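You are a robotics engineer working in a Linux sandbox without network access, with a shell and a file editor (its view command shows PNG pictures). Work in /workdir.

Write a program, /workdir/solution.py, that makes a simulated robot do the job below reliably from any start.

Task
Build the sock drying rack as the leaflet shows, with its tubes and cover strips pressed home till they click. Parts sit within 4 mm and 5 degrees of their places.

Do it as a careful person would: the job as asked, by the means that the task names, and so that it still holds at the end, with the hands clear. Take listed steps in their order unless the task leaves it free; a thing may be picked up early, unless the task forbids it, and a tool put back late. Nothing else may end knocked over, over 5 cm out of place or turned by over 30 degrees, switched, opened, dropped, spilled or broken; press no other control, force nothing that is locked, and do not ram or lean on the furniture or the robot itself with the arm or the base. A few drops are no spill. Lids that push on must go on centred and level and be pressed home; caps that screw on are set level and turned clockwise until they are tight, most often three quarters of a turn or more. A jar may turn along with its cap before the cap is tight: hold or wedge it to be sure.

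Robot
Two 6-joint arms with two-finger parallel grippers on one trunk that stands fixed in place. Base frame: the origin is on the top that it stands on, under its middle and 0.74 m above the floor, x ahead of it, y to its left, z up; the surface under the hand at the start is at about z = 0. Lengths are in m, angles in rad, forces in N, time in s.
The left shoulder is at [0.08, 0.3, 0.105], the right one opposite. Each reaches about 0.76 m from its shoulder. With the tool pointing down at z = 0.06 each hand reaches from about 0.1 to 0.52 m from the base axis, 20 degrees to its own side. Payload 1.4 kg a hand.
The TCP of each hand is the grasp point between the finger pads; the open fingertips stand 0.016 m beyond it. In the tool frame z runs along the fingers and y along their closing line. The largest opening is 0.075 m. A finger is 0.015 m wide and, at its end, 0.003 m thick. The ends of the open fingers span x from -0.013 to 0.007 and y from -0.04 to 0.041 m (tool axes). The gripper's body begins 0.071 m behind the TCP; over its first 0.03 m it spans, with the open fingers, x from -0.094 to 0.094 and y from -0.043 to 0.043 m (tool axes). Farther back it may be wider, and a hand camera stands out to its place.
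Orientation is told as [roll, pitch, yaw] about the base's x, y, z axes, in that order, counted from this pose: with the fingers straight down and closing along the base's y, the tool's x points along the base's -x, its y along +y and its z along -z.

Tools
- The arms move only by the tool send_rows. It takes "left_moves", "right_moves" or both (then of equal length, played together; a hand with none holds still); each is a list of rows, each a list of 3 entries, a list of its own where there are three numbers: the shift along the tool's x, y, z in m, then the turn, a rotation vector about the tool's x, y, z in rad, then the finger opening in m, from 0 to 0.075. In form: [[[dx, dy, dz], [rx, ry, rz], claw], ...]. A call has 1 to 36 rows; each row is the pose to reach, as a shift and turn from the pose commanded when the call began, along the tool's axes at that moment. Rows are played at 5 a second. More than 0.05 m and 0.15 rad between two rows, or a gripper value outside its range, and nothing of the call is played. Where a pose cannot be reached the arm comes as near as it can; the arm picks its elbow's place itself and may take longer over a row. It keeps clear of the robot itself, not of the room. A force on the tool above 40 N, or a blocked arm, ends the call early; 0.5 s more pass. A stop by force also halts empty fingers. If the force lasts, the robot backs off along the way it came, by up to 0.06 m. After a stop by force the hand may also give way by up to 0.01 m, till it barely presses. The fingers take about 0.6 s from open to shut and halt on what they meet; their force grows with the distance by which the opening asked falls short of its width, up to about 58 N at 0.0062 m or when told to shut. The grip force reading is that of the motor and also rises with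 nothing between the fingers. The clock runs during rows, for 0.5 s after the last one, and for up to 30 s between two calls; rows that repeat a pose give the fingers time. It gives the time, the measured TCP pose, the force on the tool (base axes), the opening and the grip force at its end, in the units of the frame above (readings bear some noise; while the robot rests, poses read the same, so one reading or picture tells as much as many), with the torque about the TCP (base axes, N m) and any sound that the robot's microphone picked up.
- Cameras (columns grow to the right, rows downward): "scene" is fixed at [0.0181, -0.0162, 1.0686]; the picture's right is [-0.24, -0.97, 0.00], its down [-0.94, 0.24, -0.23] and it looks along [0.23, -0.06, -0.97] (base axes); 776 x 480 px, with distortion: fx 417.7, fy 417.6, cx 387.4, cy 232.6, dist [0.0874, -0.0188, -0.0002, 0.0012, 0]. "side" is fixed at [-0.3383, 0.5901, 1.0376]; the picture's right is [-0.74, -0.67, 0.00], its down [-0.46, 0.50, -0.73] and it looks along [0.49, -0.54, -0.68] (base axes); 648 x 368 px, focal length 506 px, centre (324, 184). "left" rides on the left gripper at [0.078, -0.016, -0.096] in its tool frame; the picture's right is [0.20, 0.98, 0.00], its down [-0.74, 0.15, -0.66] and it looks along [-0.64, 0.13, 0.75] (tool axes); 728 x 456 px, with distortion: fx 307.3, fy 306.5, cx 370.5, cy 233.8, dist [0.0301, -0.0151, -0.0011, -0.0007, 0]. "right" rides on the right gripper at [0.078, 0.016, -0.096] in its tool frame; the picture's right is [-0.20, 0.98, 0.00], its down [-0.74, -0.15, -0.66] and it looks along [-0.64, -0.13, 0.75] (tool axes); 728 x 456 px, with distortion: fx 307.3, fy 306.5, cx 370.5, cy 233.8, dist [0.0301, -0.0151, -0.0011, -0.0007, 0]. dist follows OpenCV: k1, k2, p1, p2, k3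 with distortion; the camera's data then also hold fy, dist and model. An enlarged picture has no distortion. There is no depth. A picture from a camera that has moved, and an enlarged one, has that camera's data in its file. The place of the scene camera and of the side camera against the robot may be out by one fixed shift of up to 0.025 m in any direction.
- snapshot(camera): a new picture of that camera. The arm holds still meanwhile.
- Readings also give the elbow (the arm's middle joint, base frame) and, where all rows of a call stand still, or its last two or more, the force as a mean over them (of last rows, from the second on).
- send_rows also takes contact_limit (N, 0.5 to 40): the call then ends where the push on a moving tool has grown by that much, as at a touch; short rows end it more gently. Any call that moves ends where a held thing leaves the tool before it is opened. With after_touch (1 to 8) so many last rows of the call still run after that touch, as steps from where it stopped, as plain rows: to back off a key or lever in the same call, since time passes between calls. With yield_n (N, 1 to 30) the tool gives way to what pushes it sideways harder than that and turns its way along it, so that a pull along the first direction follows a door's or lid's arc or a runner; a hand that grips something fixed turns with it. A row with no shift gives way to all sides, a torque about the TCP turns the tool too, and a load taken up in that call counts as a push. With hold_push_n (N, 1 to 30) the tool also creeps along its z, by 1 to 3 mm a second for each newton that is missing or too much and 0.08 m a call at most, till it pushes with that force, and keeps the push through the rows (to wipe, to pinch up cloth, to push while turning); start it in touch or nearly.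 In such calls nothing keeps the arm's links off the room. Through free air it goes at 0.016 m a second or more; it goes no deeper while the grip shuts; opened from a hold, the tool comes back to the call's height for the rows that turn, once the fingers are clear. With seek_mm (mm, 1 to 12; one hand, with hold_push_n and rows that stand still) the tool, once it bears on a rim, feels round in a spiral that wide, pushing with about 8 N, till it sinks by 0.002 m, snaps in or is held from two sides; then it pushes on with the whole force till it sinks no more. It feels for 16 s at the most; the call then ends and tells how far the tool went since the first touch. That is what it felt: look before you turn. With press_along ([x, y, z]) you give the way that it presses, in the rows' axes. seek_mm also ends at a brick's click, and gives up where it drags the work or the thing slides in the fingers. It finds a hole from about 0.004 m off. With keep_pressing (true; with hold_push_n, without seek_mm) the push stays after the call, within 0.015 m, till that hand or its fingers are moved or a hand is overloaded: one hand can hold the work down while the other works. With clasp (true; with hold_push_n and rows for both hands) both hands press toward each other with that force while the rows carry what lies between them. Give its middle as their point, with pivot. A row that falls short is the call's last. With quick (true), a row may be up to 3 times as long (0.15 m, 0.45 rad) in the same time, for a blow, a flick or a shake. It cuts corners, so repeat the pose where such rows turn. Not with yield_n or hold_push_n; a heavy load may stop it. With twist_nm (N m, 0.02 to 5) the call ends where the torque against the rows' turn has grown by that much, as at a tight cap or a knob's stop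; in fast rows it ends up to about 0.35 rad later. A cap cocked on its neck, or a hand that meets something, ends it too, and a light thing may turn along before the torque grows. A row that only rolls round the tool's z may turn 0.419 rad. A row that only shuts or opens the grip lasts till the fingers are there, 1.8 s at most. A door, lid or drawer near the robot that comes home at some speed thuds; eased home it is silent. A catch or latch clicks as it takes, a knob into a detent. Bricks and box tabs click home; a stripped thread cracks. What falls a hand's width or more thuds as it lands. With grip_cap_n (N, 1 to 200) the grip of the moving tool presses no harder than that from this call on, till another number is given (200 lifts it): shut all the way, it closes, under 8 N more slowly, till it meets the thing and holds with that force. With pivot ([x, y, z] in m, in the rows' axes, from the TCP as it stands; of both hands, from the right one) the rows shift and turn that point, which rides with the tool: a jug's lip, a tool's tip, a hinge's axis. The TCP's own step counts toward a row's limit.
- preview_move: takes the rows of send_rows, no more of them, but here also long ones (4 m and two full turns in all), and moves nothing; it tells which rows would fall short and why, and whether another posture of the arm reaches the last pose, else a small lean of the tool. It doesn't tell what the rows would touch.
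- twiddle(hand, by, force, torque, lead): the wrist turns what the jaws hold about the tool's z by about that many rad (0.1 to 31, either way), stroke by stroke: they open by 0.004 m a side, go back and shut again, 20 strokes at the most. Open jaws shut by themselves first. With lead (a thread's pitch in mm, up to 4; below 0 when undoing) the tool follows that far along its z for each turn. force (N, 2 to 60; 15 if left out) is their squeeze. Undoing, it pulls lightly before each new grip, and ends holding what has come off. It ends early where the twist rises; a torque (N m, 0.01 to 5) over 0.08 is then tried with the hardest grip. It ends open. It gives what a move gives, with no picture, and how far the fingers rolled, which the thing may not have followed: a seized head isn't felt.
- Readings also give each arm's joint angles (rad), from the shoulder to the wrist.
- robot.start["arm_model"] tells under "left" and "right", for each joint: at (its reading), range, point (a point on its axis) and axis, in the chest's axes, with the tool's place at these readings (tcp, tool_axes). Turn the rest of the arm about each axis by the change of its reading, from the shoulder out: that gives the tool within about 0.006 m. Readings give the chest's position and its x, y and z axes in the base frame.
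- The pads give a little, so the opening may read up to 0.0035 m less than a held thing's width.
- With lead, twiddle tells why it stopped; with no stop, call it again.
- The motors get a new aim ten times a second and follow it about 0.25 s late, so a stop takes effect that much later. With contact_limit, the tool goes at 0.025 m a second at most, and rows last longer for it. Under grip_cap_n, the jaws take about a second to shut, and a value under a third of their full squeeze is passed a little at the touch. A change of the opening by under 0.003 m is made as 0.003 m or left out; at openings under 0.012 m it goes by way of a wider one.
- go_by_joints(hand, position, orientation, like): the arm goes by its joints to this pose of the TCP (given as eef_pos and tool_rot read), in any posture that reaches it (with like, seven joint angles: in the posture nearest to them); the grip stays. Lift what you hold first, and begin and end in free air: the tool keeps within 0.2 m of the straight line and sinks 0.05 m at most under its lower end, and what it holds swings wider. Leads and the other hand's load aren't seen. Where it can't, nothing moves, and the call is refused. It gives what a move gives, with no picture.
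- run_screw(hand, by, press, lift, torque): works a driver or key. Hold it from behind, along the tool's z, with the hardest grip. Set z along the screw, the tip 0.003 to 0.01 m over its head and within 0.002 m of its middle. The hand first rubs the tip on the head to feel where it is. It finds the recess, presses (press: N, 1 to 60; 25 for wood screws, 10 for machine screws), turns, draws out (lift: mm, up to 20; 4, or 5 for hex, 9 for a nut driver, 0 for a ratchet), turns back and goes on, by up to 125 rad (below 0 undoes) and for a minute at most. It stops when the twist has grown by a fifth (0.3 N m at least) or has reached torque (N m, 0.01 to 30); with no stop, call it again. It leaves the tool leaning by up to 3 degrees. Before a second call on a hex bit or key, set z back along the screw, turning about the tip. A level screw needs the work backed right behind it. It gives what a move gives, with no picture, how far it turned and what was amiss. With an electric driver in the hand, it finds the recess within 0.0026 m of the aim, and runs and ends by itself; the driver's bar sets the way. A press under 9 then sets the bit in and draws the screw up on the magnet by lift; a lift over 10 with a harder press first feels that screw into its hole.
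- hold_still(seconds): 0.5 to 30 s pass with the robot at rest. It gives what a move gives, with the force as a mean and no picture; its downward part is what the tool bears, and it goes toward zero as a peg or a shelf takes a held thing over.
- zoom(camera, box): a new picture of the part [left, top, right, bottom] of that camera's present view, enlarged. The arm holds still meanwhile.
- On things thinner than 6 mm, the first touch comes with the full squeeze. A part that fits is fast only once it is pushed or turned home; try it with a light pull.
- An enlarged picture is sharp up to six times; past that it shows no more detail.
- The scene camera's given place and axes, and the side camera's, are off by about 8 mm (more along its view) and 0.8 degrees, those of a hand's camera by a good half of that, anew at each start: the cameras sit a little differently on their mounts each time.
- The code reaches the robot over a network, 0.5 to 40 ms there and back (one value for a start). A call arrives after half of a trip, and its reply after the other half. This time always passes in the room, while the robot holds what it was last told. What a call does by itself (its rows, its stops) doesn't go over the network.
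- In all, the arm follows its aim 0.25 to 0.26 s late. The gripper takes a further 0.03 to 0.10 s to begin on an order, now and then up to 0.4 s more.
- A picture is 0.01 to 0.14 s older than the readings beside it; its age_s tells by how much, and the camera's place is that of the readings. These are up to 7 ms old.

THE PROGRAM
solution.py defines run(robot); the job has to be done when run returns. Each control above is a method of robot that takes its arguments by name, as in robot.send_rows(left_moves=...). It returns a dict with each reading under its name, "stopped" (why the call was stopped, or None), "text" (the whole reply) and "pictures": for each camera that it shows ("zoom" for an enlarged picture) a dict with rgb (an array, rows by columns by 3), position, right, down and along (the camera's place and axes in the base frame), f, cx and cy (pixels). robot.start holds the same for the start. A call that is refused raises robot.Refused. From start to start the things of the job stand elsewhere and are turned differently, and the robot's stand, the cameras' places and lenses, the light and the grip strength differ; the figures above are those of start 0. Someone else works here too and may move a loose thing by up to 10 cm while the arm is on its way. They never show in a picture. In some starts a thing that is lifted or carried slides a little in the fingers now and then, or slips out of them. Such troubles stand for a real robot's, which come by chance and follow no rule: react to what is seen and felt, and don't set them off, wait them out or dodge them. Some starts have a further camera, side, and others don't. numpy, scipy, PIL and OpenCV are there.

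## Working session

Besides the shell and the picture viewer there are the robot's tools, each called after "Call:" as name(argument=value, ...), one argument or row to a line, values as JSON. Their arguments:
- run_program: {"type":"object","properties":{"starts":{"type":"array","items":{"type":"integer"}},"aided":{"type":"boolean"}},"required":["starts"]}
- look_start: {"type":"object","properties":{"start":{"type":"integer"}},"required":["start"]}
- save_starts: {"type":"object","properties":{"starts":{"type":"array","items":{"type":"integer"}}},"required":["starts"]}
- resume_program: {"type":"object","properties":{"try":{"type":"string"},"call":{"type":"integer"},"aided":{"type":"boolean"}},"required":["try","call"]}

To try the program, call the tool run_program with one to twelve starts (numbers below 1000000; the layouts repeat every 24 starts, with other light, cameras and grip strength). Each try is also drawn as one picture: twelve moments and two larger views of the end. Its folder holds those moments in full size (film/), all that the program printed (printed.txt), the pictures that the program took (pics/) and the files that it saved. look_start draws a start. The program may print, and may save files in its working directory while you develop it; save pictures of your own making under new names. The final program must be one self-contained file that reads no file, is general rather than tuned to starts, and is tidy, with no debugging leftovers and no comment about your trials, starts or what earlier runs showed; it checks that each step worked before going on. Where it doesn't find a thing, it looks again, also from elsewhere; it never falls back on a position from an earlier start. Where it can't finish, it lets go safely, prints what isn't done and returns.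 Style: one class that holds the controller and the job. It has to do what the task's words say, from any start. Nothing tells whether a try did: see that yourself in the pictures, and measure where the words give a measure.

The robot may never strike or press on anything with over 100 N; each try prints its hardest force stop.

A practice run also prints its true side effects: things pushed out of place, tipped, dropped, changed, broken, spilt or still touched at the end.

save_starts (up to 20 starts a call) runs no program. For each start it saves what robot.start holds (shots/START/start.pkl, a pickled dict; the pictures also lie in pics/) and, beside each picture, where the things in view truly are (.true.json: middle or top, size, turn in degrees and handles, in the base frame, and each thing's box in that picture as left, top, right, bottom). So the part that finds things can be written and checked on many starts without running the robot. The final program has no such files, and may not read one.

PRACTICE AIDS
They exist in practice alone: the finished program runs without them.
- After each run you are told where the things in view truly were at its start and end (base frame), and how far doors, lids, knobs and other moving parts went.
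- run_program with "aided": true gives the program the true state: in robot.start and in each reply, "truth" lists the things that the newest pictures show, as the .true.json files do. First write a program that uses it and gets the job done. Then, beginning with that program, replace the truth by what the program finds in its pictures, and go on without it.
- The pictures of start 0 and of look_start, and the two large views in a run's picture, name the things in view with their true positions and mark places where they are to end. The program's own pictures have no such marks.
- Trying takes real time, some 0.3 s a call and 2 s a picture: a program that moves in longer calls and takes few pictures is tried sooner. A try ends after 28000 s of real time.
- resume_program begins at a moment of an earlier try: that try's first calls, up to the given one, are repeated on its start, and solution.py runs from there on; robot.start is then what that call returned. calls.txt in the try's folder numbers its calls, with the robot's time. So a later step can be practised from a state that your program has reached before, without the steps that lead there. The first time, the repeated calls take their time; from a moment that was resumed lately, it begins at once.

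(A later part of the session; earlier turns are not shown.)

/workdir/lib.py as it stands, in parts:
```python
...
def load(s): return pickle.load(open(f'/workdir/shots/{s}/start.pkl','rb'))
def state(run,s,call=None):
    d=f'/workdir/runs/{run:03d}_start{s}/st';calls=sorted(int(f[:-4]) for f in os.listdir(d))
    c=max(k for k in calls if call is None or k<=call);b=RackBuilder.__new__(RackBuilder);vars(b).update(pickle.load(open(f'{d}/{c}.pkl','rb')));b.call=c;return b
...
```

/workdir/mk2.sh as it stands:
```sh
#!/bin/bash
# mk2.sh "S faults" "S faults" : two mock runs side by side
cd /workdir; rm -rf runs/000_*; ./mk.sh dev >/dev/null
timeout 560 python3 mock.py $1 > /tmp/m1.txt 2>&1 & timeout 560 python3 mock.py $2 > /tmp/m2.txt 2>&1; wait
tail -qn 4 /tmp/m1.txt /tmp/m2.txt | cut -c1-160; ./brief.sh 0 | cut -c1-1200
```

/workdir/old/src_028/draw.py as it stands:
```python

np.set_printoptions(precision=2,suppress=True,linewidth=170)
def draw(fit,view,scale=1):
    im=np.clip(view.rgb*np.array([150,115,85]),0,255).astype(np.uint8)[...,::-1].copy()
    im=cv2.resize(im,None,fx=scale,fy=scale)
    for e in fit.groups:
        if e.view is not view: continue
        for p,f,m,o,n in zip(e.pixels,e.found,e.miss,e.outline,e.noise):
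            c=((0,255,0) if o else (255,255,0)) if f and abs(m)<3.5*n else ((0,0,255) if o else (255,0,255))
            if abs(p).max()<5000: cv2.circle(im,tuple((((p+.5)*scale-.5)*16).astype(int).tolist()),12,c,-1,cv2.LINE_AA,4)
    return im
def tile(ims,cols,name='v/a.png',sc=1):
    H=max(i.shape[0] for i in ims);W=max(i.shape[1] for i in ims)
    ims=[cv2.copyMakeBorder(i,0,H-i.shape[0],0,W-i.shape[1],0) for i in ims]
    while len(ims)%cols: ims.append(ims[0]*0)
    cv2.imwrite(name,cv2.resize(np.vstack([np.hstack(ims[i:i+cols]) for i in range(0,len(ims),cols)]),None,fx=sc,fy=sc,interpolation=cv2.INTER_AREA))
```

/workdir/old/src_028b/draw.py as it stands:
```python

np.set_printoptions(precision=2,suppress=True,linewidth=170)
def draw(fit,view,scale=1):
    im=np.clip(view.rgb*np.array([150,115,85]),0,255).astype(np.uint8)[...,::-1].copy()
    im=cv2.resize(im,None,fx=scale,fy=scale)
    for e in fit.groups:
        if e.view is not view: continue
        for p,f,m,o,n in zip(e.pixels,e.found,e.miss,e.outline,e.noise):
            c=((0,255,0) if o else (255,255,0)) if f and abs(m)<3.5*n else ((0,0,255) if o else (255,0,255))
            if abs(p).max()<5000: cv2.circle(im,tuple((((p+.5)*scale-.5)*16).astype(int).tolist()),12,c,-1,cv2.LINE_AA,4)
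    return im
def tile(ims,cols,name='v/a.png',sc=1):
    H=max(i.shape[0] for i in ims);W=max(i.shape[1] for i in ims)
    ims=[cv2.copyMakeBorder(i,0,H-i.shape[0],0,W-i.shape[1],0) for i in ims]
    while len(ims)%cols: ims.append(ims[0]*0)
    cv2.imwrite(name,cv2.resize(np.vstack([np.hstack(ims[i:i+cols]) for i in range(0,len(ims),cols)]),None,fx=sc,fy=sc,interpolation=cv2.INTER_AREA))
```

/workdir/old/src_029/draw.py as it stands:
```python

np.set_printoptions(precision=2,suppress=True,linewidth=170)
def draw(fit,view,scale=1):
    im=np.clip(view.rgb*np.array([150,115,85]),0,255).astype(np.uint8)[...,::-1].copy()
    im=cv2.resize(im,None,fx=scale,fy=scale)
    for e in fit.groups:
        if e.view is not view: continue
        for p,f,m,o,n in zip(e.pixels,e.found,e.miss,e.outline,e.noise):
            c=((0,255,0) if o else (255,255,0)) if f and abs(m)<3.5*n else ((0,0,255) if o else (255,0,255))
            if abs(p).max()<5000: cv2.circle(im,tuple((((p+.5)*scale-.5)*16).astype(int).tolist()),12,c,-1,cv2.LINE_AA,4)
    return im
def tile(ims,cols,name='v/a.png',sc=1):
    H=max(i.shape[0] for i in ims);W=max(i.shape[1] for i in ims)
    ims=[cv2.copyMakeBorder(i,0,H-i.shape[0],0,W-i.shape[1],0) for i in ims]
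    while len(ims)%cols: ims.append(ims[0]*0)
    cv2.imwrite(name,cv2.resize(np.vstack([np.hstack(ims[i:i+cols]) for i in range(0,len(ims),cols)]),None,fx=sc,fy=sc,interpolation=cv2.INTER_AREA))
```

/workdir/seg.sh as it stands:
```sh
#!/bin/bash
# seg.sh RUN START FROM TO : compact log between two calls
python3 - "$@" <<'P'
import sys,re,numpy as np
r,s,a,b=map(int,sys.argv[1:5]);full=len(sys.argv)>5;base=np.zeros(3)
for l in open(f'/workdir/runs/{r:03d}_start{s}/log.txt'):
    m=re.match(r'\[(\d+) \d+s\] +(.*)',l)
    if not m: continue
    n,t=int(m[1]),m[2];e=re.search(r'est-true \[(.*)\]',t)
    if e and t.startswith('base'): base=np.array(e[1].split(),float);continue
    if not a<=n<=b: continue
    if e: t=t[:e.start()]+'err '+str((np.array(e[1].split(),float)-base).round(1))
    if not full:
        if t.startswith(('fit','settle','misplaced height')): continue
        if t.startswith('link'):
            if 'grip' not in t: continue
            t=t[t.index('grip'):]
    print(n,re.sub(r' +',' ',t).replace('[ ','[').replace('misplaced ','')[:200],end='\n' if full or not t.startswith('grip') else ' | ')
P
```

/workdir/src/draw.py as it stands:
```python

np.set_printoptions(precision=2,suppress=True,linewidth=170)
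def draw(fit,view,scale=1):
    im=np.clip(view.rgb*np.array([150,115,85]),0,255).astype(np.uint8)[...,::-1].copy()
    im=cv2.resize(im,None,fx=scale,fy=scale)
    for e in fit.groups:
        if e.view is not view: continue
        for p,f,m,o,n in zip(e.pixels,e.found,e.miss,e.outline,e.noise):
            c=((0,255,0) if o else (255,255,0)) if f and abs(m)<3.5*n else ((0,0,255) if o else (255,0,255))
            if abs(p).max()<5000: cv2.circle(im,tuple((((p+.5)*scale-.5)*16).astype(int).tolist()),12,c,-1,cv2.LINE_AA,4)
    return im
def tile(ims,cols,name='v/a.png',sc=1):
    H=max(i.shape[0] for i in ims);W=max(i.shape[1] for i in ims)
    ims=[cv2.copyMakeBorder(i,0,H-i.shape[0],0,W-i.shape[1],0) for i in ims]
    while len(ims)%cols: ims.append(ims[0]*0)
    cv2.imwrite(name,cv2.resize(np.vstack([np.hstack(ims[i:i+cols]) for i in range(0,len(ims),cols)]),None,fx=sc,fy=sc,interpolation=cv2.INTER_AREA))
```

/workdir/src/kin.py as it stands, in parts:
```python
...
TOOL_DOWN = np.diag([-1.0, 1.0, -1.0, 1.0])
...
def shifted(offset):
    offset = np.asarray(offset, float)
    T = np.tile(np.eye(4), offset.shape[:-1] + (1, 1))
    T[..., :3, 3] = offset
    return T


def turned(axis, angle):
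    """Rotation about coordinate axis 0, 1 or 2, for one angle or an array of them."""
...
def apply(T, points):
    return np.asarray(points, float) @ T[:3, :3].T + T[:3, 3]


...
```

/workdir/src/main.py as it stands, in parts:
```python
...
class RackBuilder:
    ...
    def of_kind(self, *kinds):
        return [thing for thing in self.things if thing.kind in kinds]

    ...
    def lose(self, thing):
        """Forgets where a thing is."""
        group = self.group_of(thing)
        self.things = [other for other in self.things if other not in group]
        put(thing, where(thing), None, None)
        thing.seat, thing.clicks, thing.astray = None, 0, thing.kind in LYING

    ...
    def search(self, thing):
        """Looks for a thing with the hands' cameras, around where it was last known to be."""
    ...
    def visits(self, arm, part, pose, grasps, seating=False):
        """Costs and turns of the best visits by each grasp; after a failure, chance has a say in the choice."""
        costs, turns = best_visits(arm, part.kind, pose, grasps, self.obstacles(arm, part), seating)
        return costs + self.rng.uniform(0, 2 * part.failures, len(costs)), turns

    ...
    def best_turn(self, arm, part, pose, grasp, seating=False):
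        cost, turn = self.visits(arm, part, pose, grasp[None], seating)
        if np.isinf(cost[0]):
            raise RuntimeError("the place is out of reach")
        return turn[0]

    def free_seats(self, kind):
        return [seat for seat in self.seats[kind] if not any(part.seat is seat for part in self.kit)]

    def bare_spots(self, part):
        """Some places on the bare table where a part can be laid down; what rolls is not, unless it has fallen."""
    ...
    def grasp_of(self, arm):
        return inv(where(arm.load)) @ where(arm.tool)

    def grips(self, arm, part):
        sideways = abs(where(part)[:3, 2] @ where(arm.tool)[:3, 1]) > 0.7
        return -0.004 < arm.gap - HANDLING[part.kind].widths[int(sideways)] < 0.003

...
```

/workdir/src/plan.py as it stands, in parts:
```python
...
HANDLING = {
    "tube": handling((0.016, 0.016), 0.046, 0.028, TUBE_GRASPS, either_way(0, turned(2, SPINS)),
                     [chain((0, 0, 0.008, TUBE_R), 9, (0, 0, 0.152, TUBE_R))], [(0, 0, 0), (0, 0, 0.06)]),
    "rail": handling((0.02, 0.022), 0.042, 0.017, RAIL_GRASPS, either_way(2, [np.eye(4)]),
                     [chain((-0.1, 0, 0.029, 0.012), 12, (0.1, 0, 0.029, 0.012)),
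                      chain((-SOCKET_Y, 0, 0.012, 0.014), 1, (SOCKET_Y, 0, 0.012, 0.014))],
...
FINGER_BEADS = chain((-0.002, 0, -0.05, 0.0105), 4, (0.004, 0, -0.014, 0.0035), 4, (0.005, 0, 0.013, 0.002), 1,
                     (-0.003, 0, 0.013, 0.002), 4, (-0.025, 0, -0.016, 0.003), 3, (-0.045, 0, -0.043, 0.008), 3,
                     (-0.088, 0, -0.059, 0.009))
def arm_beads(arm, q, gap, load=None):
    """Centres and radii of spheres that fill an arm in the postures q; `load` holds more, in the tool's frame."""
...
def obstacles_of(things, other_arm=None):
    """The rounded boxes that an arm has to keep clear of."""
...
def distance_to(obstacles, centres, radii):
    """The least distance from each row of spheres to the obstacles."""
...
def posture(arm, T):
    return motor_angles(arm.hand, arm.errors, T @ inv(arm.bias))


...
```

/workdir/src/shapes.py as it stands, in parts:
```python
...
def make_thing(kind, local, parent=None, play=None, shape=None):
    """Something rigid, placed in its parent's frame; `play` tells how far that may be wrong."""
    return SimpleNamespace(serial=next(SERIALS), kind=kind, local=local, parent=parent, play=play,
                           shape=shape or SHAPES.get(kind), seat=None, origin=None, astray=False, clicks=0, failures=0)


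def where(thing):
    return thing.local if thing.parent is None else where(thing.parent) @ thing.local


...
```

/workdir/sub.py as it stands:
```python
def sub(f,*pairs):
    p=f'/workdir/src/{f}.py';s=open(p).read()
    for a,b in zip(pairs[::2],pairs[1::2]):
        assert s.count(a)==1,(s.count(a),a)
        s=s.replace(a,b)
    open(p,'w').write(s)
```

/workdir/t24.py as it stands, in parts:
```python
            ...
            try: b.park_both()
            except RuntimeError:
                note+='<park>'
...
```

```bash
cd /workdir && head -12 t30.py | cut -c1-200; cat > t47.py <<'E'
from lib import *
np.set_printoptions(precision=1,suppress=True,linewidth=170)
for kind,h in(('rail',.033),('strip',.0175)):
  part=make_thing(kind,np.eye(4));O=obstacles_of([part])
  for tilt in(-30,0,22,45):
    g=shifted((.04,0,h))@turned(1,-np.radians(tilt))@TOOL_DOWN;out=[]
    for step in range(5):
      T=shifted(g[:3,3])@turned(2,.17*step)@shifted(-g[:3,3])@g;row=[]
      for gap in(.042,.042+.005*step):
        B=np.vstack([FINGER_BEADS+np.outer(gap/2+FINGER_BEADS[:,3],(0,s,0,0)) for s in(-1,1)])
        row.append(distance_to(O,apply(T,B[:,:3])[None],B[:,3])[0]*1000)
      out.append('%.1f/%.1f'%tuple(row))
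    print(kind,tilt,*out)
E
python3 t47.py; cat runs/02[5-9]_start*/log.txt | grep -A1 -E "PICK \w+ (rail|strip)" | grep " turn " | python3 -c "
import sys,re,collections
C=collections.Counter()
for l in sys.stdin:
    a=float(re.search(r'turn \[(.*?)\]',l)[1].split()[2]);C[round(abs((a+90)%180-90)/9.74)]+=1
print(C)"
```

```text
# t30.py RUN START [CALL] : why a stray part can't be taken
from lib import *
b=state(*map(int,sys.argv[1:]));p=[t for t in b.kit if t.astray and not t.seat][0];how=HANDLING[p.kind]
beads=load_beads(p.kind,inv(where(p))[None])
print(p.kind,'near',[(t.kind,round(float(d)*1000)) for t in b.things+[b.body] if t is not p for d in distance_to(obstacles_of([t]),beads[...,:3],beads[...,3]) if d<.03])
take=b.efforts(p,p);give=np.min([b.efforts(p,s) for s in b.free_seats(p.kind)],0);m=how.awkward>24
print('take',np.isfinite(take[:,m]).sum(1),np.isfinite(take[:,~m]).sum(1),'give',np.isfinite(give[:,m]).sum(1),'both',np.isfinite(take+give).sum(1))
b.things=[p];print('take alone',np.isfinite(b.efforts(p,p)).sum(1))
rail -30 11.0/11.0 3.1/5.4 -3.8/-0.6 -7.3/-4.7 -4.7/-5.1
rail 0 11.0/11.0 7.7/10.1 3.7/8.2 0.3/5.5 -2.5/2.1
rail 22 11.0/11.0 8.6/11.0 5.5/10.2 2.0/8.5 -1.7/5.8
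rail 45 11.0/11.0 8.5/11.0 5.4/10.1 1.8/8.3 -2.0/5.4
strip -30 11.0/11.0 8.5/10.7 4.9/8.7 2.2/6.1 -0.9/3.5
strip 0 11.0/11.0 9.4/11.8 7.0/11.7 4.2/10.6 1.1/8.4
strip 22 11.0/11.0 9.4/11.8 7.1/11.8 4.3/10.9 1.1/8.8
strip 45 11.0/11.0 8.8/11.2 5.9/10.6 2.6/9.1 -1.0/6.6
Counter({0: 248, 1: 18, 2: 11, 4: 5, 3: 3})
```

```bash
cd /workdir && grep -q opening_for src/main.py || PYTHONPATH=. python3 - <<'E'
from sub import sub
sub('main','''    def pick(self, arm, part, grasp):
        turn = self.best_turn(arm, part, where(part), grasp)
        arm.opening = HANDLING[part.kind].opening
''','''    def opening_for(self, arm, part, T):
        """The opening that leaves the fingers at T most room between a part, perhaps askew, and its neighbours."""
        q, obstacles = posture(arm, T)[None], obstacles_of([self.body] + self.things)
        gaps = HANDLING[part.kind].opening + np.arange(0, 0.029, 0.004)
        room = np.concatenate([distance_to(obstacles, *arm_beads(arm, q, gap)) for gap in gaps])
        return gaps[np.argmax(np.minimum(room, 0.008) - 0.1 * gaps)]

    def pick(self, arm, part, grasp):
        turn = self.best_turn(arm, part, where(part), grasp)
        arm.opening = self.opening_for(arm, part, where(part) @ turn @ grasp)
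''')
E
for r in 25 26 27 28 29; do python3 fin.py $r; done | grep "z \[86, 174, 183, 194\]" | python3 -c "
import sys,re,numpy as np
v=np.abs(np.concatenate([eval(re.search(r'along (\[.*?\])',l)[1]) for l in sys.stdin]));print(len(v),np.histogram(v,np.arange(0,5.1,.5))[0],np.sort(v)[-8:])"; sed -n 1,22p src/shapes.py | cut -c1-150; grep -n -A9 "def rod_\|def rail_" src/shapes.py | cut -c1-170
```

```text
306 [80 79 47 47 26 17  5  4  1  0] [3.3 3.3 3.4 3.5 3.5 3.6 3.7 4. ]


# ---------------------------------------------------------------- shapes of the parts

SOCKET_X, SOCKET_Y, SOCKET_TOP, TRAY_FLOOR = 0.112, 0.076, 0.0333, 0.006
TUBE_R, TUBE_LENGTH = 0.008, 0.16
HALF_BAR, HALF_WIDTH, PEG_X, STRIP_TOP = 0.1075, 0.010, 0.0991, 0.0098
RAIL_UNDER, RAIL_NOTCH, RAIL_TOP, PEG_TOP = 0.0168, 0.0278, 0.039, 0.046
ROD_R, HALF_ROD = 0.005, 0.1312
RAIL_LEVEL = TRAY_FLOOR + TUBE_LENGTH - 0.016
NOTCHES = (np.arange(6) - 2.5) * 0.034
HOLDER_SLOTS = (np.arange(4) - 1.5) * 0.06
SOCKETS = list(itertools.product((-SOCKET_X, SOCKET_X), (-SOCKET_Y, SOCKET_Y)))
TEAL, YELLOW, WHITE, WOOD, DARK, GREY, STEEL, UNSEEN, PALE = range(9)


def ring(centre, axis, radius, count):
    """Points of a circle and its tangents there."""
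    axis = unit(axis)
    u = unit(np.cross(axis, np.eye(3)[np.argmin(np.abs(axis))]))
    angle = np.arange(count)[:, None] * 2 * np.pi / count
    spokes = np.cos(angle) * u + np.sin(angle) * np.cross(axis, u)
102:def rail_shape():
103-    pieces = hull(corners_of((-HALF_BAR, -HALF_WIDTH, RAIL_UNDER), (HALF_BAR, HALF_WIDTH, RAIL_NOTCH)), TEAL)
104-    pieces += bulk((-HALF_BAR, -HALF_WIDTH, RAIL_UNDER), (HALF_BAR, HALF_WIDTH, RAIL_TOP))
105-    outline, bevel, half_notch = [], 0.0018, 0.0056
106-    for a, b in zip(np.r_[-HALF_BAR, NOTCHES + half_notch], np.r_[NOTCHES - half_notch, HALF_BAR]):
107-        tooth = [(a, RAIL_NOTCH), (a, RAIL_TOP - bevel), (a + bevel, RAIL_TOP),
108-                 (b - bevel, RAIL_TOP), (b, RAIL_TOP - bevel), (b, RAIL_NOTCH)]
109-        pieces += hull([(x, y, z) for x, z in tooth for y in (-HALF_WIDTH, HALF_WIDTH)], TEAL)
110-        outline += tooth
111-    outline[0], outline[-1] = (-HALF_BAR, RAIL_UNDER), (HALF_BAR, RAIL_UNDER)
--
124:def rod_shape():
125-    neck = HALF_ROD - 0.0064
126-    pieces = cylinder((-neck, 0, 0), (neck, 0, 0), ROD_R, WHITE, 0.008, rims=())
127-    for s in (-1, 1):
128-        pieces += cylinder((s * neck, 0, 0), (s * HALF_ROD, 0, 0), 0.0072, WHITE, 0.003)
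129-    return make_shape(pieces + bulk((-neck, 0, 0), (neck, 0, 0), ROD_R))
130-
131-
132-def strip_shape():
133-    ends = (-HALF_BAR, -HALF_WIDTH, 0), (HALF_BAR, HALF_WIDTH, STRIP_TOP)
```

```bash
cd /workdir && grep -c opening_for src/main.py; cat > t48.py <<'E'
# rods at the last inspection before the strips: believed against true error along the rod
from lib import *
import glob,re,os
A=[]
for run in sys.argv[1:]:
  for d in sorted(glob.glob(f'runs/{int(run):03d}_start*')):
    L=open(d+'/log.txt').read();m=re.search(r'\[(\d+) \d+s\] ==== PICK \w+ strip',L)
    if not m: continue
    c=int(m[1]);b=state(int(run),int(d.split('start')[1]),c)
    T=[r[3] for k in range(c-3,c+1) if os.path.exists(f'{d}/rp/{k}.pkl') for r in[pickle.load(open(f'{d}/rp/{k}.pkl','rb'))] if r[0]=='snapshot' and r[1]['camera']=='scene']
    if not T: continue
    of=lambda n:np.array([t['centre'] for t in T[-1] if t['name']==n]);B=where(b.base)
    if len(of('upright tube'))<4: continue
    c0=np.vstack([of('upright tube'),of('rack base')]).mean(0)
    rail=np.mean([r.local[0,3] for r in b.of_kind('rail')])
    for r in b.of_kind('rod'):
        p=min(of('drying rod'),key=lambda p:np.linalg.norm(p-where(r)[:3,3]))
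        A.append((r.local[0,3],r.local[0,3]-rail,(p-c0)@B[:3,0],(of('notched rail').mean(0)-c0)@B[:3,0]))
A=np.array(A)*1000;print(len(A),'rms true',A[:,2].std().round(2),'est-true',(A[:,0]-A[:,2]).std().round(2),'rel rails',(A[:,1]-A[:,2]).std().round(2),'rail true',A[:,3].std().round(2),abs(A[:,3]).max().round(1))
print(A[np.argsort(-abs(A[:,2]))[:10]].round(1).T);print([(t,(abs(A[:,0])>t).sum()) for t in(2,2.3,2.6,3)])
E
python3 t48.py 27 29 2>&1 | tail -8
```

```text
2
144 rms true 1.38 est-true 0.96 rel rails 0.96 rail true 0.34 0.7
[[ 2.8 -2.6  1.5  2.9 -2.1 -1.9 -2.4 -2.1 -1.3  0.8]
 [ 2.5 -3.   1.8  2.8 -2.4 -1.7 -2.8 -1.9 -1.1  0.8]
 [ 3.1 -3.   2.9  2.8 -2.8 -2.7 -2.6 -2.5 -2.5  2.5]
 [ 0.5  0.1  0.2  0.  -0.5 -0.  -0.5 -0.  -0.  -0.5]]
[(2, np.int64(17)), (2.3, np.int64(6)), (2.6, np.int64(3)), (3, np.int64(0))]
```

```bash
cd /workdir && (grep -q "part.astray or part.parent is self.base" src/main.py || PYTHONPATH=. python3 - <<'E'
from sub import sub
sub('main','np.array([[part.astray] for part in parts])','np.array([[part.astray or part.parent is self.base] for part in parts])')
E
)
python3 - <<'E'
import glob,re
for d in sorted(glob.glob('/workdir/runs/0[12]*')):
    try: L=open(d+'/log.txt').read().split('\n')
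    except: continue
    n=0;out=[]
    for i,l in enumerate(L):
        if '==== PICK' in l: n+=1;k=l.split('PICK')[1].split()[1]
        if 'STOPPED' in l and 'left the tool' in l:
            t=[x for x in L[i:i+8] if 'TROUBLE' in x];lo=[x for x in L[i:i+12] if 'LOSE' in x];lc=[x for x in L[i:] if ' locate ' in x]
            out.append(f"pick{n} {k} {re.search(r'row .d*',l)[0]} {t and eval(t[0].split('IN ')[1])[2:4]} z={lo and lo[0].split()[-1]} -> {lc and re.sub(' +',' ',lc[0].split('true')[-1].split('est')[0])}")
    if out: print(d[-12:],out)
E
```

```text
024_start203 ["pick5 rail row 7 ['pick', 'glide'] z=72.5] ->  [-2.3 -6.3 1.9]"]
026_start404 ["pick16 strip row 1 ['place', 'travel'] z=205.9] ->  [-73.8 18.6 178.9]"]
026_start408 ["pick13 strip row 5 ['pick', 'glide'] z=48.3] ->  [ 7.7 17.1 9.5]", "pick14 strip row 5 ['place', 'travel'] z=110.2] ->  [10.7 12.6 -0.2]"]
027_start403 ["pick5 rail row 7 ['pick', 'glide'] z=74.3] ->  [13.3 -6.3 -0.7]"]
027_start404 ["pick13 strip row 6 ['pick', 'glide'] z=48.3] ->  [-21.8 7.4 -0.2]"]
027_start419 ["pick14 strip row 6 ['pick', 'glide'] z=46.7] ->  [11.1 0.5 -0.1]"]
028_start404 ["pick14 strip row 6 ['pick', 'glide'] z=] ->  [-22.3 7.3 -0.1]"]
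028_start501 ["pick5 rail row 7 ['pick', 'glide'] z=82.7] ->  [-1.4 -7.9 -0.9]"]
029_start422 ["pick5 rail row 6 ['pick', 'glide'] z=71.4] ->  [15.3 4.7 -0.6]"]
```

```bash
cd /workdir; ./brief.sh 28 | grep -E "start50[379]" | sed -E 's/[0-9]+:[lr]-(tube\*|rail|rod)\. //g; s/ +/ /g' | cut -c1-1700; python3 t30.py 28 507
```

```text
028_start503 258:r-rail <268 DROP rail [ 596.5 -384. 56.3]> <270 the rail has slipped out of the fingers > <271 LOSE rail [ 597.1 -384.1 61.3]> 551:l-rod <558 DROP rod [198.4 413.7 69.2]> <560 the rod has slipped out of the fingers > <561 LOSE rod [197.3 412.1 71.9]> 630:r-strip <643 DROP strip [301. -99.3 233.1]> <645 the strip has slipped out of the fingers > <646 LOSE strip [300.9 -99.8 233.1]> 666:r-strip <671 the strip is no longer where it was > <679 LOSE strip [ 266.3 -162.7 9.3]> 693:r-strip <700 LOSE strip [ 261.6 -174.6 10.7]> <700 the fingers missed the strip > 721:l-strip <730 LOSE strip [ 262.4 -174.9 10.5]> <730 the fingers missed the strip > 751:l-strip <759 LOSE strip [ 261.8 -174.5 10.6]> <759 the fingers missed the strip > 780:r-strip <786 the strip is no longer where it was > <794 LOSE strip [ 266.1 -162.9 9.9]> 808:l-strip <818 LOSE strip [ 261.8 -174.5 10.6]> <818 the fingers missed the strip > 839:l-strip. P* 911:l-strip. P*
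028_start507 264:r-rail <273 DROP rail [ 391.1 -334.2 256.1]> <274 heard: thud> <275 the rail has slipped out of the fingers > <276 LOSE rail [ 389.8 -333.2 256.9]> 566:l-rod <575 DROP rod [431.7 180.6 59.3]> <577 the rod has slipped out of the fingers > <578 LOSE rod [430.4 181. 60.1]> 642:r-strip <653 DROP strip [ 379. -287.2 430.1]> <654 heard: thud> <655 the strip has slipped out of the fingers > <656 LOSE strip [ 379.3 -287.9 432. ]> 670:r-strip <674 the strip is no longer where it was > 678:r-strip. P* 739:l-strip <739 the place is out of reach > 741:l-strip <741 the place is out of reach > 743:l-strip <743 the place is out of reach > 745:l-strip <745 the place is out of reach > 747:l-strip <747 the place is out of reach > 749:l-strip <749 the place is out of reach > 751:l-strip <751 the place is out of reach >
028_start509 217:r-rail <228 DROP rail [311.2 -61.1 221.5]> <230 the rail has slipped out of the fingers > <231 LOSE rail [311.6 -61.7 220.9]> <238 LOSE rod [382.6 148.1 23. ]> 290:r-rail <295 the rail is no longer where it was > 302:r-rail <313 the place is out of reach > laid 349:r-rail <359 LOSE rail [324.9 -10.4 12.1]> <359 the fingers missed the rail > 403:r-rail <413 LOSE rail [324.5 -10.4 12.8]> <413 the fingers missed the rail > 502:l-rail <502 the place is out of reach > 504:l-rail <504 the place is out of reach > 506:l-rail <506 the place is out of reach >
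strip near [('base', 23), ('holder', 29), ('leaflet', -5)]
take [0 0] [0 0] give [0 0] both [0 0]
take alone [ 0 45]
```

```bash
cd /workdir && ./seg.sh 28 503 660 852 | grep -E "locate|PICK|turn|true|trail|pick strip|TROUBLE" | sed -E "s/IN \[.*//; s/RuntimeError: //" | cut -c1-200 | head -48
```

```text
666 locate strip True strip true [161. -230. 5.] tilt 0 err [97.8 57. 4.8]
666 ==== PICK right strip [261.5 -174.9 9.8] grasp [0. 0. 17.5] -30.0
666 turn [0. 0. 180.] q [27. 50. 187. 125. -31. 56.] guard [122.8]
671 strip true [161. -230. 5.] tilt 0 err [99.7 69.6 4.5]
671 !! TROUBLE the strip is no longer where it was 
693 locate strip True strip true [161. -230. 5.] tilt 0 err [97.8 57. 4.8]
693 ==== PICK right strip [261.5 -174.9 9.8] grasp [-20. 0. 17.5] -30.0
693 turn [0. 0. 180.] q [30. 44. 196. 122. -33. 59.] guard [112.4]
698 strip true [161. -230. 5.] tilt 0 err [97.9 57.3 5.7]
698 pick strip [-0.2 -0.3 0. 0.3 0.9 1.9]
699 glide [-0.4 -0.3 1.3 -0. -0.1 -1.9] F [-1.0, 0.4, 2.3] gap 0.0421 trail [0.9 -0.5 -1. ]
700 !! TROUBLE the fingers missed the strip 
721 locate strip True strip true [161. -230. 5.] tilt 0 err [97.9 57.4 5.7]
721 ==== PICK left strip [261.6 -174.5 10.7] grasp [-40. 0. 17.5] 38.0
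721 turn [0. 0. 180.] q [-129. 63. 142. 74. -41. -89.] guard [57.9]
727 strip true [161. -230. 5.] tilt 0 err [98.7 57. 5.5]
727 pick strip [0.7 -0.4 -0.2 0.6 -0.5 -0.2]
729 glide [-0.3 -0.5 0.7 -4.7 0.9 2.1] F [-1.3, -1.3, 1.9] gap 0.0417 trail [0.1 -0.5 -2.9] [-0.3 -0.6 -0.6]
730 !! TROUBLE the fingers missed the strip 
751 locate strip True strip true [161. -230. 5.] tilt 0 err [98. 57.3 5.5]
751 ==== PICK left strip [261.7 -174.6 10.5] grasp [0. 0. 17.5] 23.0
751 turn [0. 0. 180.] q [-113. 86. 98. 104. -14. -82.] guard [88.7]
756 strip true [161. -230. 5.] tilt 0 err [98.1 57.4 5.6]
756 pick strip [0.1 -0. -0.1 0.2 0.1 0.2]
758 glide [-0.8 -0.5 0.4 -4.8 -1.6 -1. ] F [0.8, -0.2, 1.5] gap 0.0421 trail [-1.4 -0.9 -3.2] [0.4 -0.8 -0.5]
759 !! TROUBLE the fingers missed the strip 
780 locate strip True strip true [161. -230. 5.] tilt 0 err [97.8 57. 4.8]
780 ==== PICK right strip [261.5 -174.9 9.8] grasp [0. 0. 17.5] -30.0
780 turn [0. 0. 180.] q [26. 49. 188. 125. -31. 56.] guard [122.]
786 strip true [161. -230. 5.] tilt 0 err [99.9 69.5 5. ]
786 !! TROUBLE the strip is no longer where it was 
808 locate strip True strip true [161. -230. 5.] tilt 0 err [98.2 57.2 5.6]
808 ==== PICK left strip [261.9 -174.7 10.6] grasp [80. 0. 17.5] 38.0
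808 turn [0. 0. 180.] q [-108. 92. 95. 79. -28. -73.] guard [111.6]
815 strip true [161. -230. 5.] tilt 0 err [98.1 57.4 5.6]
815 pick strip [-0. 0.3 -0. -0.1 -0.1 0. ]
817 glide [-0.4 -0.5 0.6 -1.5 1.4 -1.5] F [-1.1, -0.1, 2.0] gap 0.0421 trail [-1.5 -1.3 -3.4] [-0.2 -0.7 -0.6]
818 !! TROUBLE the fingers missed the strip 
839 locate strip True strip true [301. -92. 195.] tilt 3 err [0.4 0. -1.5]
839 ==== PICK left strip [304.1 -93.9 193.5] grasp [-20. 0. 17.5] 38.0
839 turn [0. 0. 180.] q [-109. 37. 113. 115. -34. -58.] guard [144.6]
844 strip true [301. -92. 195.] tilt 3 err [0.8 0.3 -0.4]
844 pick strip [0.6 0.7 2.3 0.1 -0.4 -0.2]
845 glide [-1. 0.3 0.6 1.3 3.6 -0.7] F [2.4, -4.6, 2.9] gap 0.0421 trail [0.5 -0.2 -1.1]
847 turn [0. 0. 180.] q [-114. 47. 96. 134. -47. -86.] guard [141.3]
```

```bash
cd /workdir; grep -E " try strip" runs/028_start503/log.txt | awk '$5>0.6' | sed -E 's/ +/ /g' | cut -c1-60 | tail -n +3 | paste - - - ; grep -E "^\[(671|698|727|756|786|815|844) .* fit" runs/028_start503/log.txt | python3 -c "
import sys,re
for l in sys.stdin: print(l.split()[0],re.findall(r'(left|right|scene):[^|]*?strip (\S+)',l))"; echo; ./seg.sh 28 509 285 510 | grep -E "locate rail|PICK|rail true|trail|TROUBLE|LAID" | sed -E "s/IN \[.*//; s/RuntimeError: //" | cut -c1-170 | head -34
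```

```text
[654 1258s] try strip 0.87 [ 300.1 -100.9 193.7]	[659 1258s] try strip 0.96 [ 261.5 -174.9 9.8]	[660 1258s] try strip 0.7 [ 249.9 -171. 16. ]
[665 1258s] try strip 0.86 [301. -99.9 196.9]	[666 1258s] try strip 0.82 [301.4 -99.9 200. ]	[681 1287s] try strip 0.87 [ 300.1 -100.9 193.7]
[686 1287s] try strip 0.98 [ 261.5 -174.9 9.8]	[687 1287s] try strip 0.84 [ 261.7 -175.3 14.8]	[692 1287s] try strip 0.86 [301. -99.9 196.9]
[693 1287s] try strip 0.8 [301.2 -99.8 200. ]	[709 1318s] try strip 0.87 [ 300.2 -100.9 193.7]	[711 1318s] try strip 0.98 [ 261.6 -174.5 10.7]
[714 1318s] try strip 0.96 [ 261.5 -174.9 9.8]	[715 1318s] try strip 0.84 [ 261.7 -175.2 14.8]	[720 1318s] try strip 0.85 [301. -99.9 196.9]
[721 1318s] try strip 0.79 [301.3 -99.8 200. ]	[739 1363s] try strip 0.86 [ 300.2 -100.9 193.7]	[741 1363s] try strip 0.98 [ 261.7 -174.6 10.5]
[744 1363s] try strip 0.98 [ 261.7 -174.9 9.8]	[745 1363s] try strip 0.71 [ 249.1 -170.8 16. ]	[750 1363s] try strip 0.87 [301. -99.9 196.9]
[751 1363s] try strip 0.8 [301.4 -99.9 200. ]	[768 1408s] try strip 0.86 [ 300.1 -100.8 193.7]	[770 1408s] try strip 0.98 [ 262.2 -174.8 10.6]
[773 1408s] try strip 0.98 [ 261.5 -174.9 9.8]	[774 1408s] try strip 0.83 [ 261.8 -175.2 14.8]	[779 1408s] try strip 0.87 [301. -99.9 196.9]
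[780 1408s] try strip 0.83 [301.1 -99.8 200.1]	[796 1437s] try strip 0.87 [ 300.2 -100.9 193.7]	[798 1437s] try strip 0.98 [ 261.9 -174.7 10.6]
[801 1437s] try strip 0.96 [ 261.5 -174.9 9.8]	[802 1437s] try strip 0.84 [ 261.7 -175.3 14.8]	[807 1437s] try strip 0.87 [301. -99.9 196.9]
[808 1437s] try strip 0.81 [301.3 -99.8 200. ]	[827 1483s] try strip 0.95 [304.1 -93.9 193.5]	[829 1483s] try strip 0.85 [ 265.3 -168.8 9.7]
[832 1483s] try strip 0.85 [ 265.4 -168.7 9.8]	[833 1483s] try strip 0.77 [ 265.3 -169. 14.2]	[836 1483s] try strip 0.95 [304.3 -94. 193.8]
[671 [('right', '0.48/326'), ('scene', '0.97/51')]
[671 [('right', '0.65/228'), ('scene', '0.83/38')]
[698 [('right', '0.44/326'), ('scene', '0.93/43')]
[698 [('right', '0.45/324'), ('scene', '0.77/47')]
[727 [('left', '0.00/150'), ('scene', '0.93/74')]
[727 [('left', '0.00/149'), ('scene', '0.96/73')]
[756 [('left', '0.00/171'), ('scene', '0.91/56')]
[786 [('right', '0.44/330'), ('scene', '0.96/51')]
[786 [('right', '0.60/231'), ('scene', '0.80/39')]
[815 [('left', '0.00/62'), ('scene', '0.93/40')]
[844 [('left', '0.91/136'), ('scene', '0.91/143')]

290 ==== PICK right rail [324.4 -10.9 21.8] grasp [34. -7. 28.] 0.0
295 rail true [321. -21. 12.] tilt 99 err [0.3 0.3 1.5]
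295 !! TROUBLE the rail is no longer where it was 
302 ==== PICK right rail [325.8 -6.4 13.5] grasp [34. -7. 28.] 0.0
307 rail true [321. -21. 12.] tilt 99 err [1.3 0. -0.1]
311 glide [-2.4 -1.2 1.3 -2.5 5.5 -2.4] F [-2.6, -3.3, 7.1] gap 0.0425 trail [1.9 -1.6 -2.1] [1.9 -1.6 -2. ] [1.6 -1.7 -1.8] [1.8 -1.5 -1.9]
313 !! TROUBLE the place is out of reach 
327 grip [-0.5 -1. -1.2 4. 172.7 -17.1] | 327 rail true [320. -20. 69.] tilt 92 err [1.4 0.2 -0.9]
331 grip [-0.5 -0.9 -1.2 5. 173.8 -16.6] | 331 rail true [320. -23. 36.] tilt 91 err [1.2 -0.3 -0.8]
337 grip [-0.5 -0.9 -1.2 6.3 174.3 -15.7] | 337 rail true [321. -21. 17.] tilt 92 err [0.9 0.1 -0.8]
343 rail true [319. -25. 12.] tilt 99 err [1.8 0. -0.5]
343 ==== LAID rail [0.6 -0.3 27.7]
349 ==== PICK right rail [325.3 -10.7 11.5] grasp [34. -7. 28.] 90.0
354 rail true [319. -25. 12.] tilt 99 err [1.4 0.3 0.1]
358 glide [-4. -5. 20. -1.4 -8.4 0.9] F [-0.1, -4.8, 24.2] gap 0.0425 trail [-1.6 -1.9 -21. ] [-1.2 -2.1 -20.9] [-1.2 -2.1 -20.9] [-1.3 -2.1 -20.8]
359 !! TROUBLE the fingers missed the rail 
403 locate rail True rail true [319. -25. 12.] tilt 99 err [0.4 -2.2 5.5]
403 ==== PICK right rail [323.9 -12.9 17.5] grasp [34. -7. 28.] 0.0
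408 rail true [319. -25. 12.] tilt 99 err [1. 0.3 0.8]
412 glide [-4.6 -4.1 18.9 -2.3 0.8 3.8] F [-0.3, -3.1, 23.3] gap 0.042 trail [0.3 -1.3 -20. ] [0.6 -1.6 -19.7] [0.6 -1.6 -19.7] [0.6 -1.7 -19.8]
413 !! TROUBLE the fingers missed the rail 
457 locate rail True rail true [319. -25. 12.] tilt 99 err [0.2 -2.4 6. ]
457 ==== PICK right rail [356.8 -490.7 23.5] grasp [20. 0. 33.] 23.0
461 rail true [355. -505. 24.] tilt 0 err [-2.7 0.1 -0.5]
465 glide [-0.6 1.1 -1.8 2. 0.7 1.1] F [-1.5, 1.1, 0.6] gap 0.042 trail [-0.3 0. -2.9] [1.9 -0.5 1.1] [1.9 -0.4 1.1] [1.7 -0.6 1.2]
475 grip [-0.4 -0.3 -0.4 -9.5 -3. -2.5] | 475 rail true [263. -305. 231.] tilt 2 err [-0.5 0.4 0.1]
479 grip [-0.5 -0.3 -0.4 -8.3 -2.5 -2.1] | 479 rail true [257. -302. 199.] tilt 1 err [-0.2 1.3 0.1]
483 grip [-0.5 -0.3 -0.4 -7.6 -2.8 -1.9] | 483 rail true [257. -302. 198.] tilt 1 err [-1. 0.5 -0.2]
489 grip [-0.5 -0.3 -0.4 -10.7 -2.7 -1.4] | 489 rail true [257. -302. 174.] tilt 1 err [-0.6 0.7 -0.7]
495 rail true [257. -302. 174.] tilt 0 err [-0.5 0.7 -0.8]
502 rail true [257. -302. 174.] tilt 0 err [0.1 0.5 -0.8]
502 ==== PICK left rail [323.7 -13.1 18. ] grasp [-80. 0. 33.] -30.0
502 !! TROUBLE the place is out of reach 
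504 rail true [257. -302. 174.] tilt 0 err [0.1 0.5 -0.9]
```

```bash
cd /workdir && (grep -q "in_vain" src/main.py || PYTHONPATH=. python3 - <<'E'
from sub import sub
sub('main','''        self.table = None  # two corners''','''        self.in_vain = []  # where the fingers have shut on nothing
        self.table = None  # two corners''',
'''        return 0 if count < 40 or vague or known or in_body else share, view
''','''        misses = sum(np.linalg.norm(core.mean(0) - spot) < 0.015 for spot in self.in_vain)
        share = min(share, LEAST_SHARE + (share - LEAST_SHARE) / 2 ** misses)
        return 0 if count < 40 or vague or known or in_body else share, view
''','''        core = apply(where(thing), HANDLING.get(thing.kind, HANDLING["spot"]).beads[:, :3])
''','''        core = core_of(thing)
''','[(0.62, None, unfitted)]','[(LEAST_SHARE, None, unfitted)]',
'''DETOUR = 4 ''','''LEAST_SHARE = 0.62  # of a thing's outline that has to show for it to count as found
DETOUR = 4 ''',
'''def poses_of(things):''','''def core_of(thing):
    """Points along the inside of a thing."""
    return apply(where(thing), HANDLING.get(thing.kind, HANDLING["spot"]).beads[:, :3])


def poses_of(things):''',
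'''        if not self.grips(arm, part):
            self.lose(part)
            raise RuntimeError(f"the fingers missed''','''        if not self.grips(arm, part):
            self.in_vain.append(core_of(part).mean(0))
            self.lose(part)
            raise RuntimeError(f"the fingers missed''')
E
); ./mk2.sh "13 drop:5 drop:14" "6 drop:2 drop:9" | cut -c1-900
```

```text
the strip or its seat is not where it should be
Not done: strip, strip
real 139 cpu 137 {'send_rows': (428, 5), 'snapshotscene': (26, 1), 'zoomscene': (139, 9), 'snapshotleft': (55, 5), 'snapshotright': (47, 5), 'zoomright': (36, 4
mock 13 seated 12 clicks 4
the tube has slipped out of the fingers
the rod has slipped out of the fingers
real 138 cpu 137 {'send_rows': (408, 6), 'snapshotscene': (23, 1), 'zoomscene': (138, 10), 'snapshotleft': (39, 4), 'snapshotright': (50, 5), 'zoomleft': (31, 3
mock 6 seated 14 clicks 6
000_start13 55:l-tube*. 97:l-tube*. 140:r-tube*. 180:r-tube nw*. 212:l-rail <224 the rail has slipped out of the fingers > <225 LOSE rail [426.7 248.3 227.3]> 246:r-rail. 287:l-rail. 328:l-rod. 367:l-rod. 407:l-rod. 445:l-rod. 485:l-rod. 523:l-rod. 564:l-strip <577 the strip has slipped out of the fingers > <578 LOSE strip [421.  249.  239.3]> 591:r-strip nw <615 the strip or its seat is not where it should be > nw <635 the strip or its seat is not where it should be > nw <655 the strip or its seat is not where it should be > nw <675 the strip or its seat is not where it should be > nw <695 the strip or its seat is not where it should be > nw <715 the strip or its seat is not where it should be > nw <735 the strip or its seat is not where it should be > nw <755 the strip or its seat is not where it should be >
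000_start6 56:r-tube*. 99:r-tube <111 the tube has slipped out of the fingers > <112 LOSE tube [258.9 -24.5 151.9]> 132:r-tube*. 174:r-tube*. 218:r-tube*. 263:r-rail. 304:r-rail. 343:l-rod. 378:l-rod <390 the rod has slipped out of the fingers > <391 LOSE rod [ 392.8 -119.3  242.5]> 420:l-rod. 460:l-rod. 499:l-rod. 535:r-rod. 575:l-rod. 615:r-strip. P* 665:l-strip. P*
```

```bash
cd /workdir && ./seg.sh 0 13 590 640 | grep -E "locate|PICK|PLACE|turn|true|watcher|TROUBLE|hits" | sed -E "s/RuntimeError: //" | cut -c1-190 | head -24; grep -E "^\[(61[0-5]) .* fit" runs/000_start13/log.txt | cut -c1-260
```

```text
591 locate strip True strip true [261. -78. 10.] tilt 90 err [-0.1 0.1 0.3]
591 ==== PICK right strip [626.1 -63.6 5. ] grasp [-40. 0. 17.5] 45.0
591 turn [0. 0. 150.8] q [22. 106. 75. 75. -58. -72.] guard [249.]
597 strip true [626. -63. 5.] tilt 0 err [-0.5 0. -0. ]
603 ==== PLACE strip [0. 0. 39.] [198.2 225.6 189.3]
603 turn [0. 0. 0.] q [121. 45. 109. 86. -32. -34.] guard [114.3]
605 watcher False [-85. 488.8 338.2] [2.3 0.2 1. 1.4 0. 0. ]
607 grip [1.1 -0.2 0.2 22.7 -1.8 15.9] | 607 hits 58.39999999999999
607 hits 50.1
607 rail true [198. 226. 174.] tilt 0 err [-0.3 0.3 -0.5]
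607 strip true [201. 227. 242.] tilt 2 err [2.5 -25. 2.7]
610 grip [1. -0.3 0.2 21.6 -1.6 13.5] | 610 rail true [198. 226. 174.] tilt 0 err [-0.3 0.3 -0.5]
610 strip true [196. 252. 214.] tilt 6 err [2. -25.5 0.3]
615 grip [0.3 0. -0.5 0.5 -9.9 -1.7] | 615 rail true [198. 226. 174.] tilt 0 err [-0.2 0.3 -0.5]
615 strip true [193. 242. 174.] tilt 1 err [2.4 -25.3 1.8]
615 !! TROUBLE the strip or its seat is not where it should be IN ['assemble', 'advance', 'place', 'insert', 'look_at_work']
623 ==== PLACE strip [0. 0. 39.] [198.3 225.8 189. ]
623 turn [0. 0. 0.] q [124. 48. 110. 72. -31. -29.] guard [92.5]
625 watcher False [-85. 488.8 338.2] [2.3 0.2 1. 1.4 0. 0. ]
627 grip [1.1 -0.2 0.3 22.9 -2.2 17.4] | 627 rail true [198. 226. 174.] tilt 0 err [-0.3 0.4 -0.5]
627 strip true [196. 248. 251.] tilt 6 err [1.6 -24.4 0.7]
630 grip [1. -0.3 0.2 21.7 -1.8 14. ] | 630 rail true [198. 226. 174.] tilt 0 err [-0.2 0.2 -0.5]
630 strip true [196. 251. 214.] tilt 6 err [2. -24.6 0.3]
635 grip [0.1 -0. -0.3 0.3 -12.7 -5.8] | 635 rail true [198. 226. 174.] tilt 0 err [-0.2 0.3 -0.5]
[610 1051s]   fit 162 right: base 1.00/2 rail 1.00/71 rod 0.99/154 strip 0.62/133 tube 1.00/26 | scene: base 0.87/85 holder 1.00/79 rail 0.94/172 rod 0.92/386 strip 0.09/76 tube 0.78/144
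[615 1056s]   fit 163 right: base 1.00/71 rail 0.95/119 rod 0.99/99 strip 0.08/36 tube 0.99/77 | scene: base 0.68/85 holder 1.00/80 rail 0.99/199 rod 0.99/394 strip 0.06/20 tube 0.89/137
```

```bash
cd /workdir && ./seg.sh 0 13 640 800 | grep -E "PLACE|TROUBLE" | sed -E "s/RuntimeError: //" | cut -c1-150 | head -8; grep -hc "or its seat is not where" runs/02[5-9]_start*/log.txt | tr '\n' ' '
```

```text
643 ==== PLACE strip [0. 0. 39.] [198.3 225.8 189. ]
655 !! TROUBLE the strip or its seat is not where it should be IN ['assemble', 'advance', 'place', 'insert', 'look_at_work']
663 ==== PLACE strip [0. 0. 39.] [198.3 225.8 189. ]
675 !! TROUBLE the strip or its seat is not where it should be IN ['assemble', 'advance', 'place', 'insert', 'look_at_work']
683 ==== PLACE strip [0. 0. 39.] [198.3 225.8 189. ]
695 !! TROUBLE the strip or its seat is not where it should be IN ['assemble', 'advance', 'place', 'insert', 'look_at_work']
703 ==== PLACE strip [0. 0. 39.] [198.3 225.8 189. ]
715 !! TROUBLE the strip or its seat is not where it should be IN ['assemble', 'advance', 'place', 'insert', 'look_at_work']
0 0 0 0 0 0 0 0 0 0 0 0 0 0 0 0 0 0 0 1 0 0 0 0 0 0 1 0 0 0 0 0 0 0 0 0 0 0 0 0 0 0 0 0 0 0 0 0 0 0 0 0 0 0 0 0 0 0 0 0 
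```

```bash
cd /workdir && ls runs/000_start13/st | sort -n | tail -4 | tr '\n' ' '; cat > t49.py <<'E'
from lib import *
np.set_printoptions(precision=2,suppress=True,linewidth=170)
b=state(0,13,703);a=[a for a in b.arms if a.load][0];p=a.load;print(a.failures,p.failures,b.table)
import lib
G=b.bare_spots.__func__.__globals__;G['is_bare']=lambda v,pts:np.ones(pts.shape[:2],bool)
S=[p.origin]+b.bare_spots(p);print(len(S))
print([(where(s)[:2,3].round(2).tolist(),round(float(b.visits(a,p,where(s),b.grasp_of(a)[None],True)[0][0]),1)) for s in b.free_seats('strip')+S])
E
python3 t49.py
```

```text
683.pkl 703.pkl 723.pkl 743.pkl 5 5 (array([-0.07, -0.4 ]), array([0.64, 0.66]))
43
[([0.2, 0.23], 5.8), ([0.42, 0.25], inf), ([0.63, -0.06], inf), ([0.17, -0.16], inf), ([0.39, -0.16], inf), ([0.41, -0.24], inf), ([0.18, -0.26], inf), ([0.32, -0.32], inf), ([0.41, -0.27], inf), ([0.41, -0.27], inf), ([0.13, 0.48], inf), ([0.26, 0.42], inf), ([0.43, -0.25], inf), ([0.15, 0.46], inf), ([0.23, -0.27], inf), ([0.35, -0.35], inf), ([0.14, -0.04], inf), ([0.32, -0.31], inf), ([0.35, -0.28], inf), ([0.31, -0.32], inf), ([0.36, -0.09], inf), ([0.31, -0.28], inf), ([0.2, -0.06], inf), ([0.15, 0.52], inf), ([0.42, -0.28], inf), ([0.35, -0.01], inf), ([0.21, -0.03], inf), ([0.31, -0.18], inf), ([0.35, -0.24], inf), ([0.26, -0.28], inf), ([0.33, -0.33], inf), ([0.38, -0.24], inf), ([0.17, 0.48], inf), ([0.17, -0.02], inf), ([0.19, -0.09], inf), ([0.2, -0.13], inf), ([0.36, -0.21], inf), ([0.31, -0.29], inf), ([0.38, 0.39], inf), ([0.14, 0.46], inf), ([0.17, 0.45], inf), ([0.3, -0.3], inf), ([0.4, -0.36], inf), ([0.19, -0.29], inf), ([0.17, -0.11], inf)]
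```

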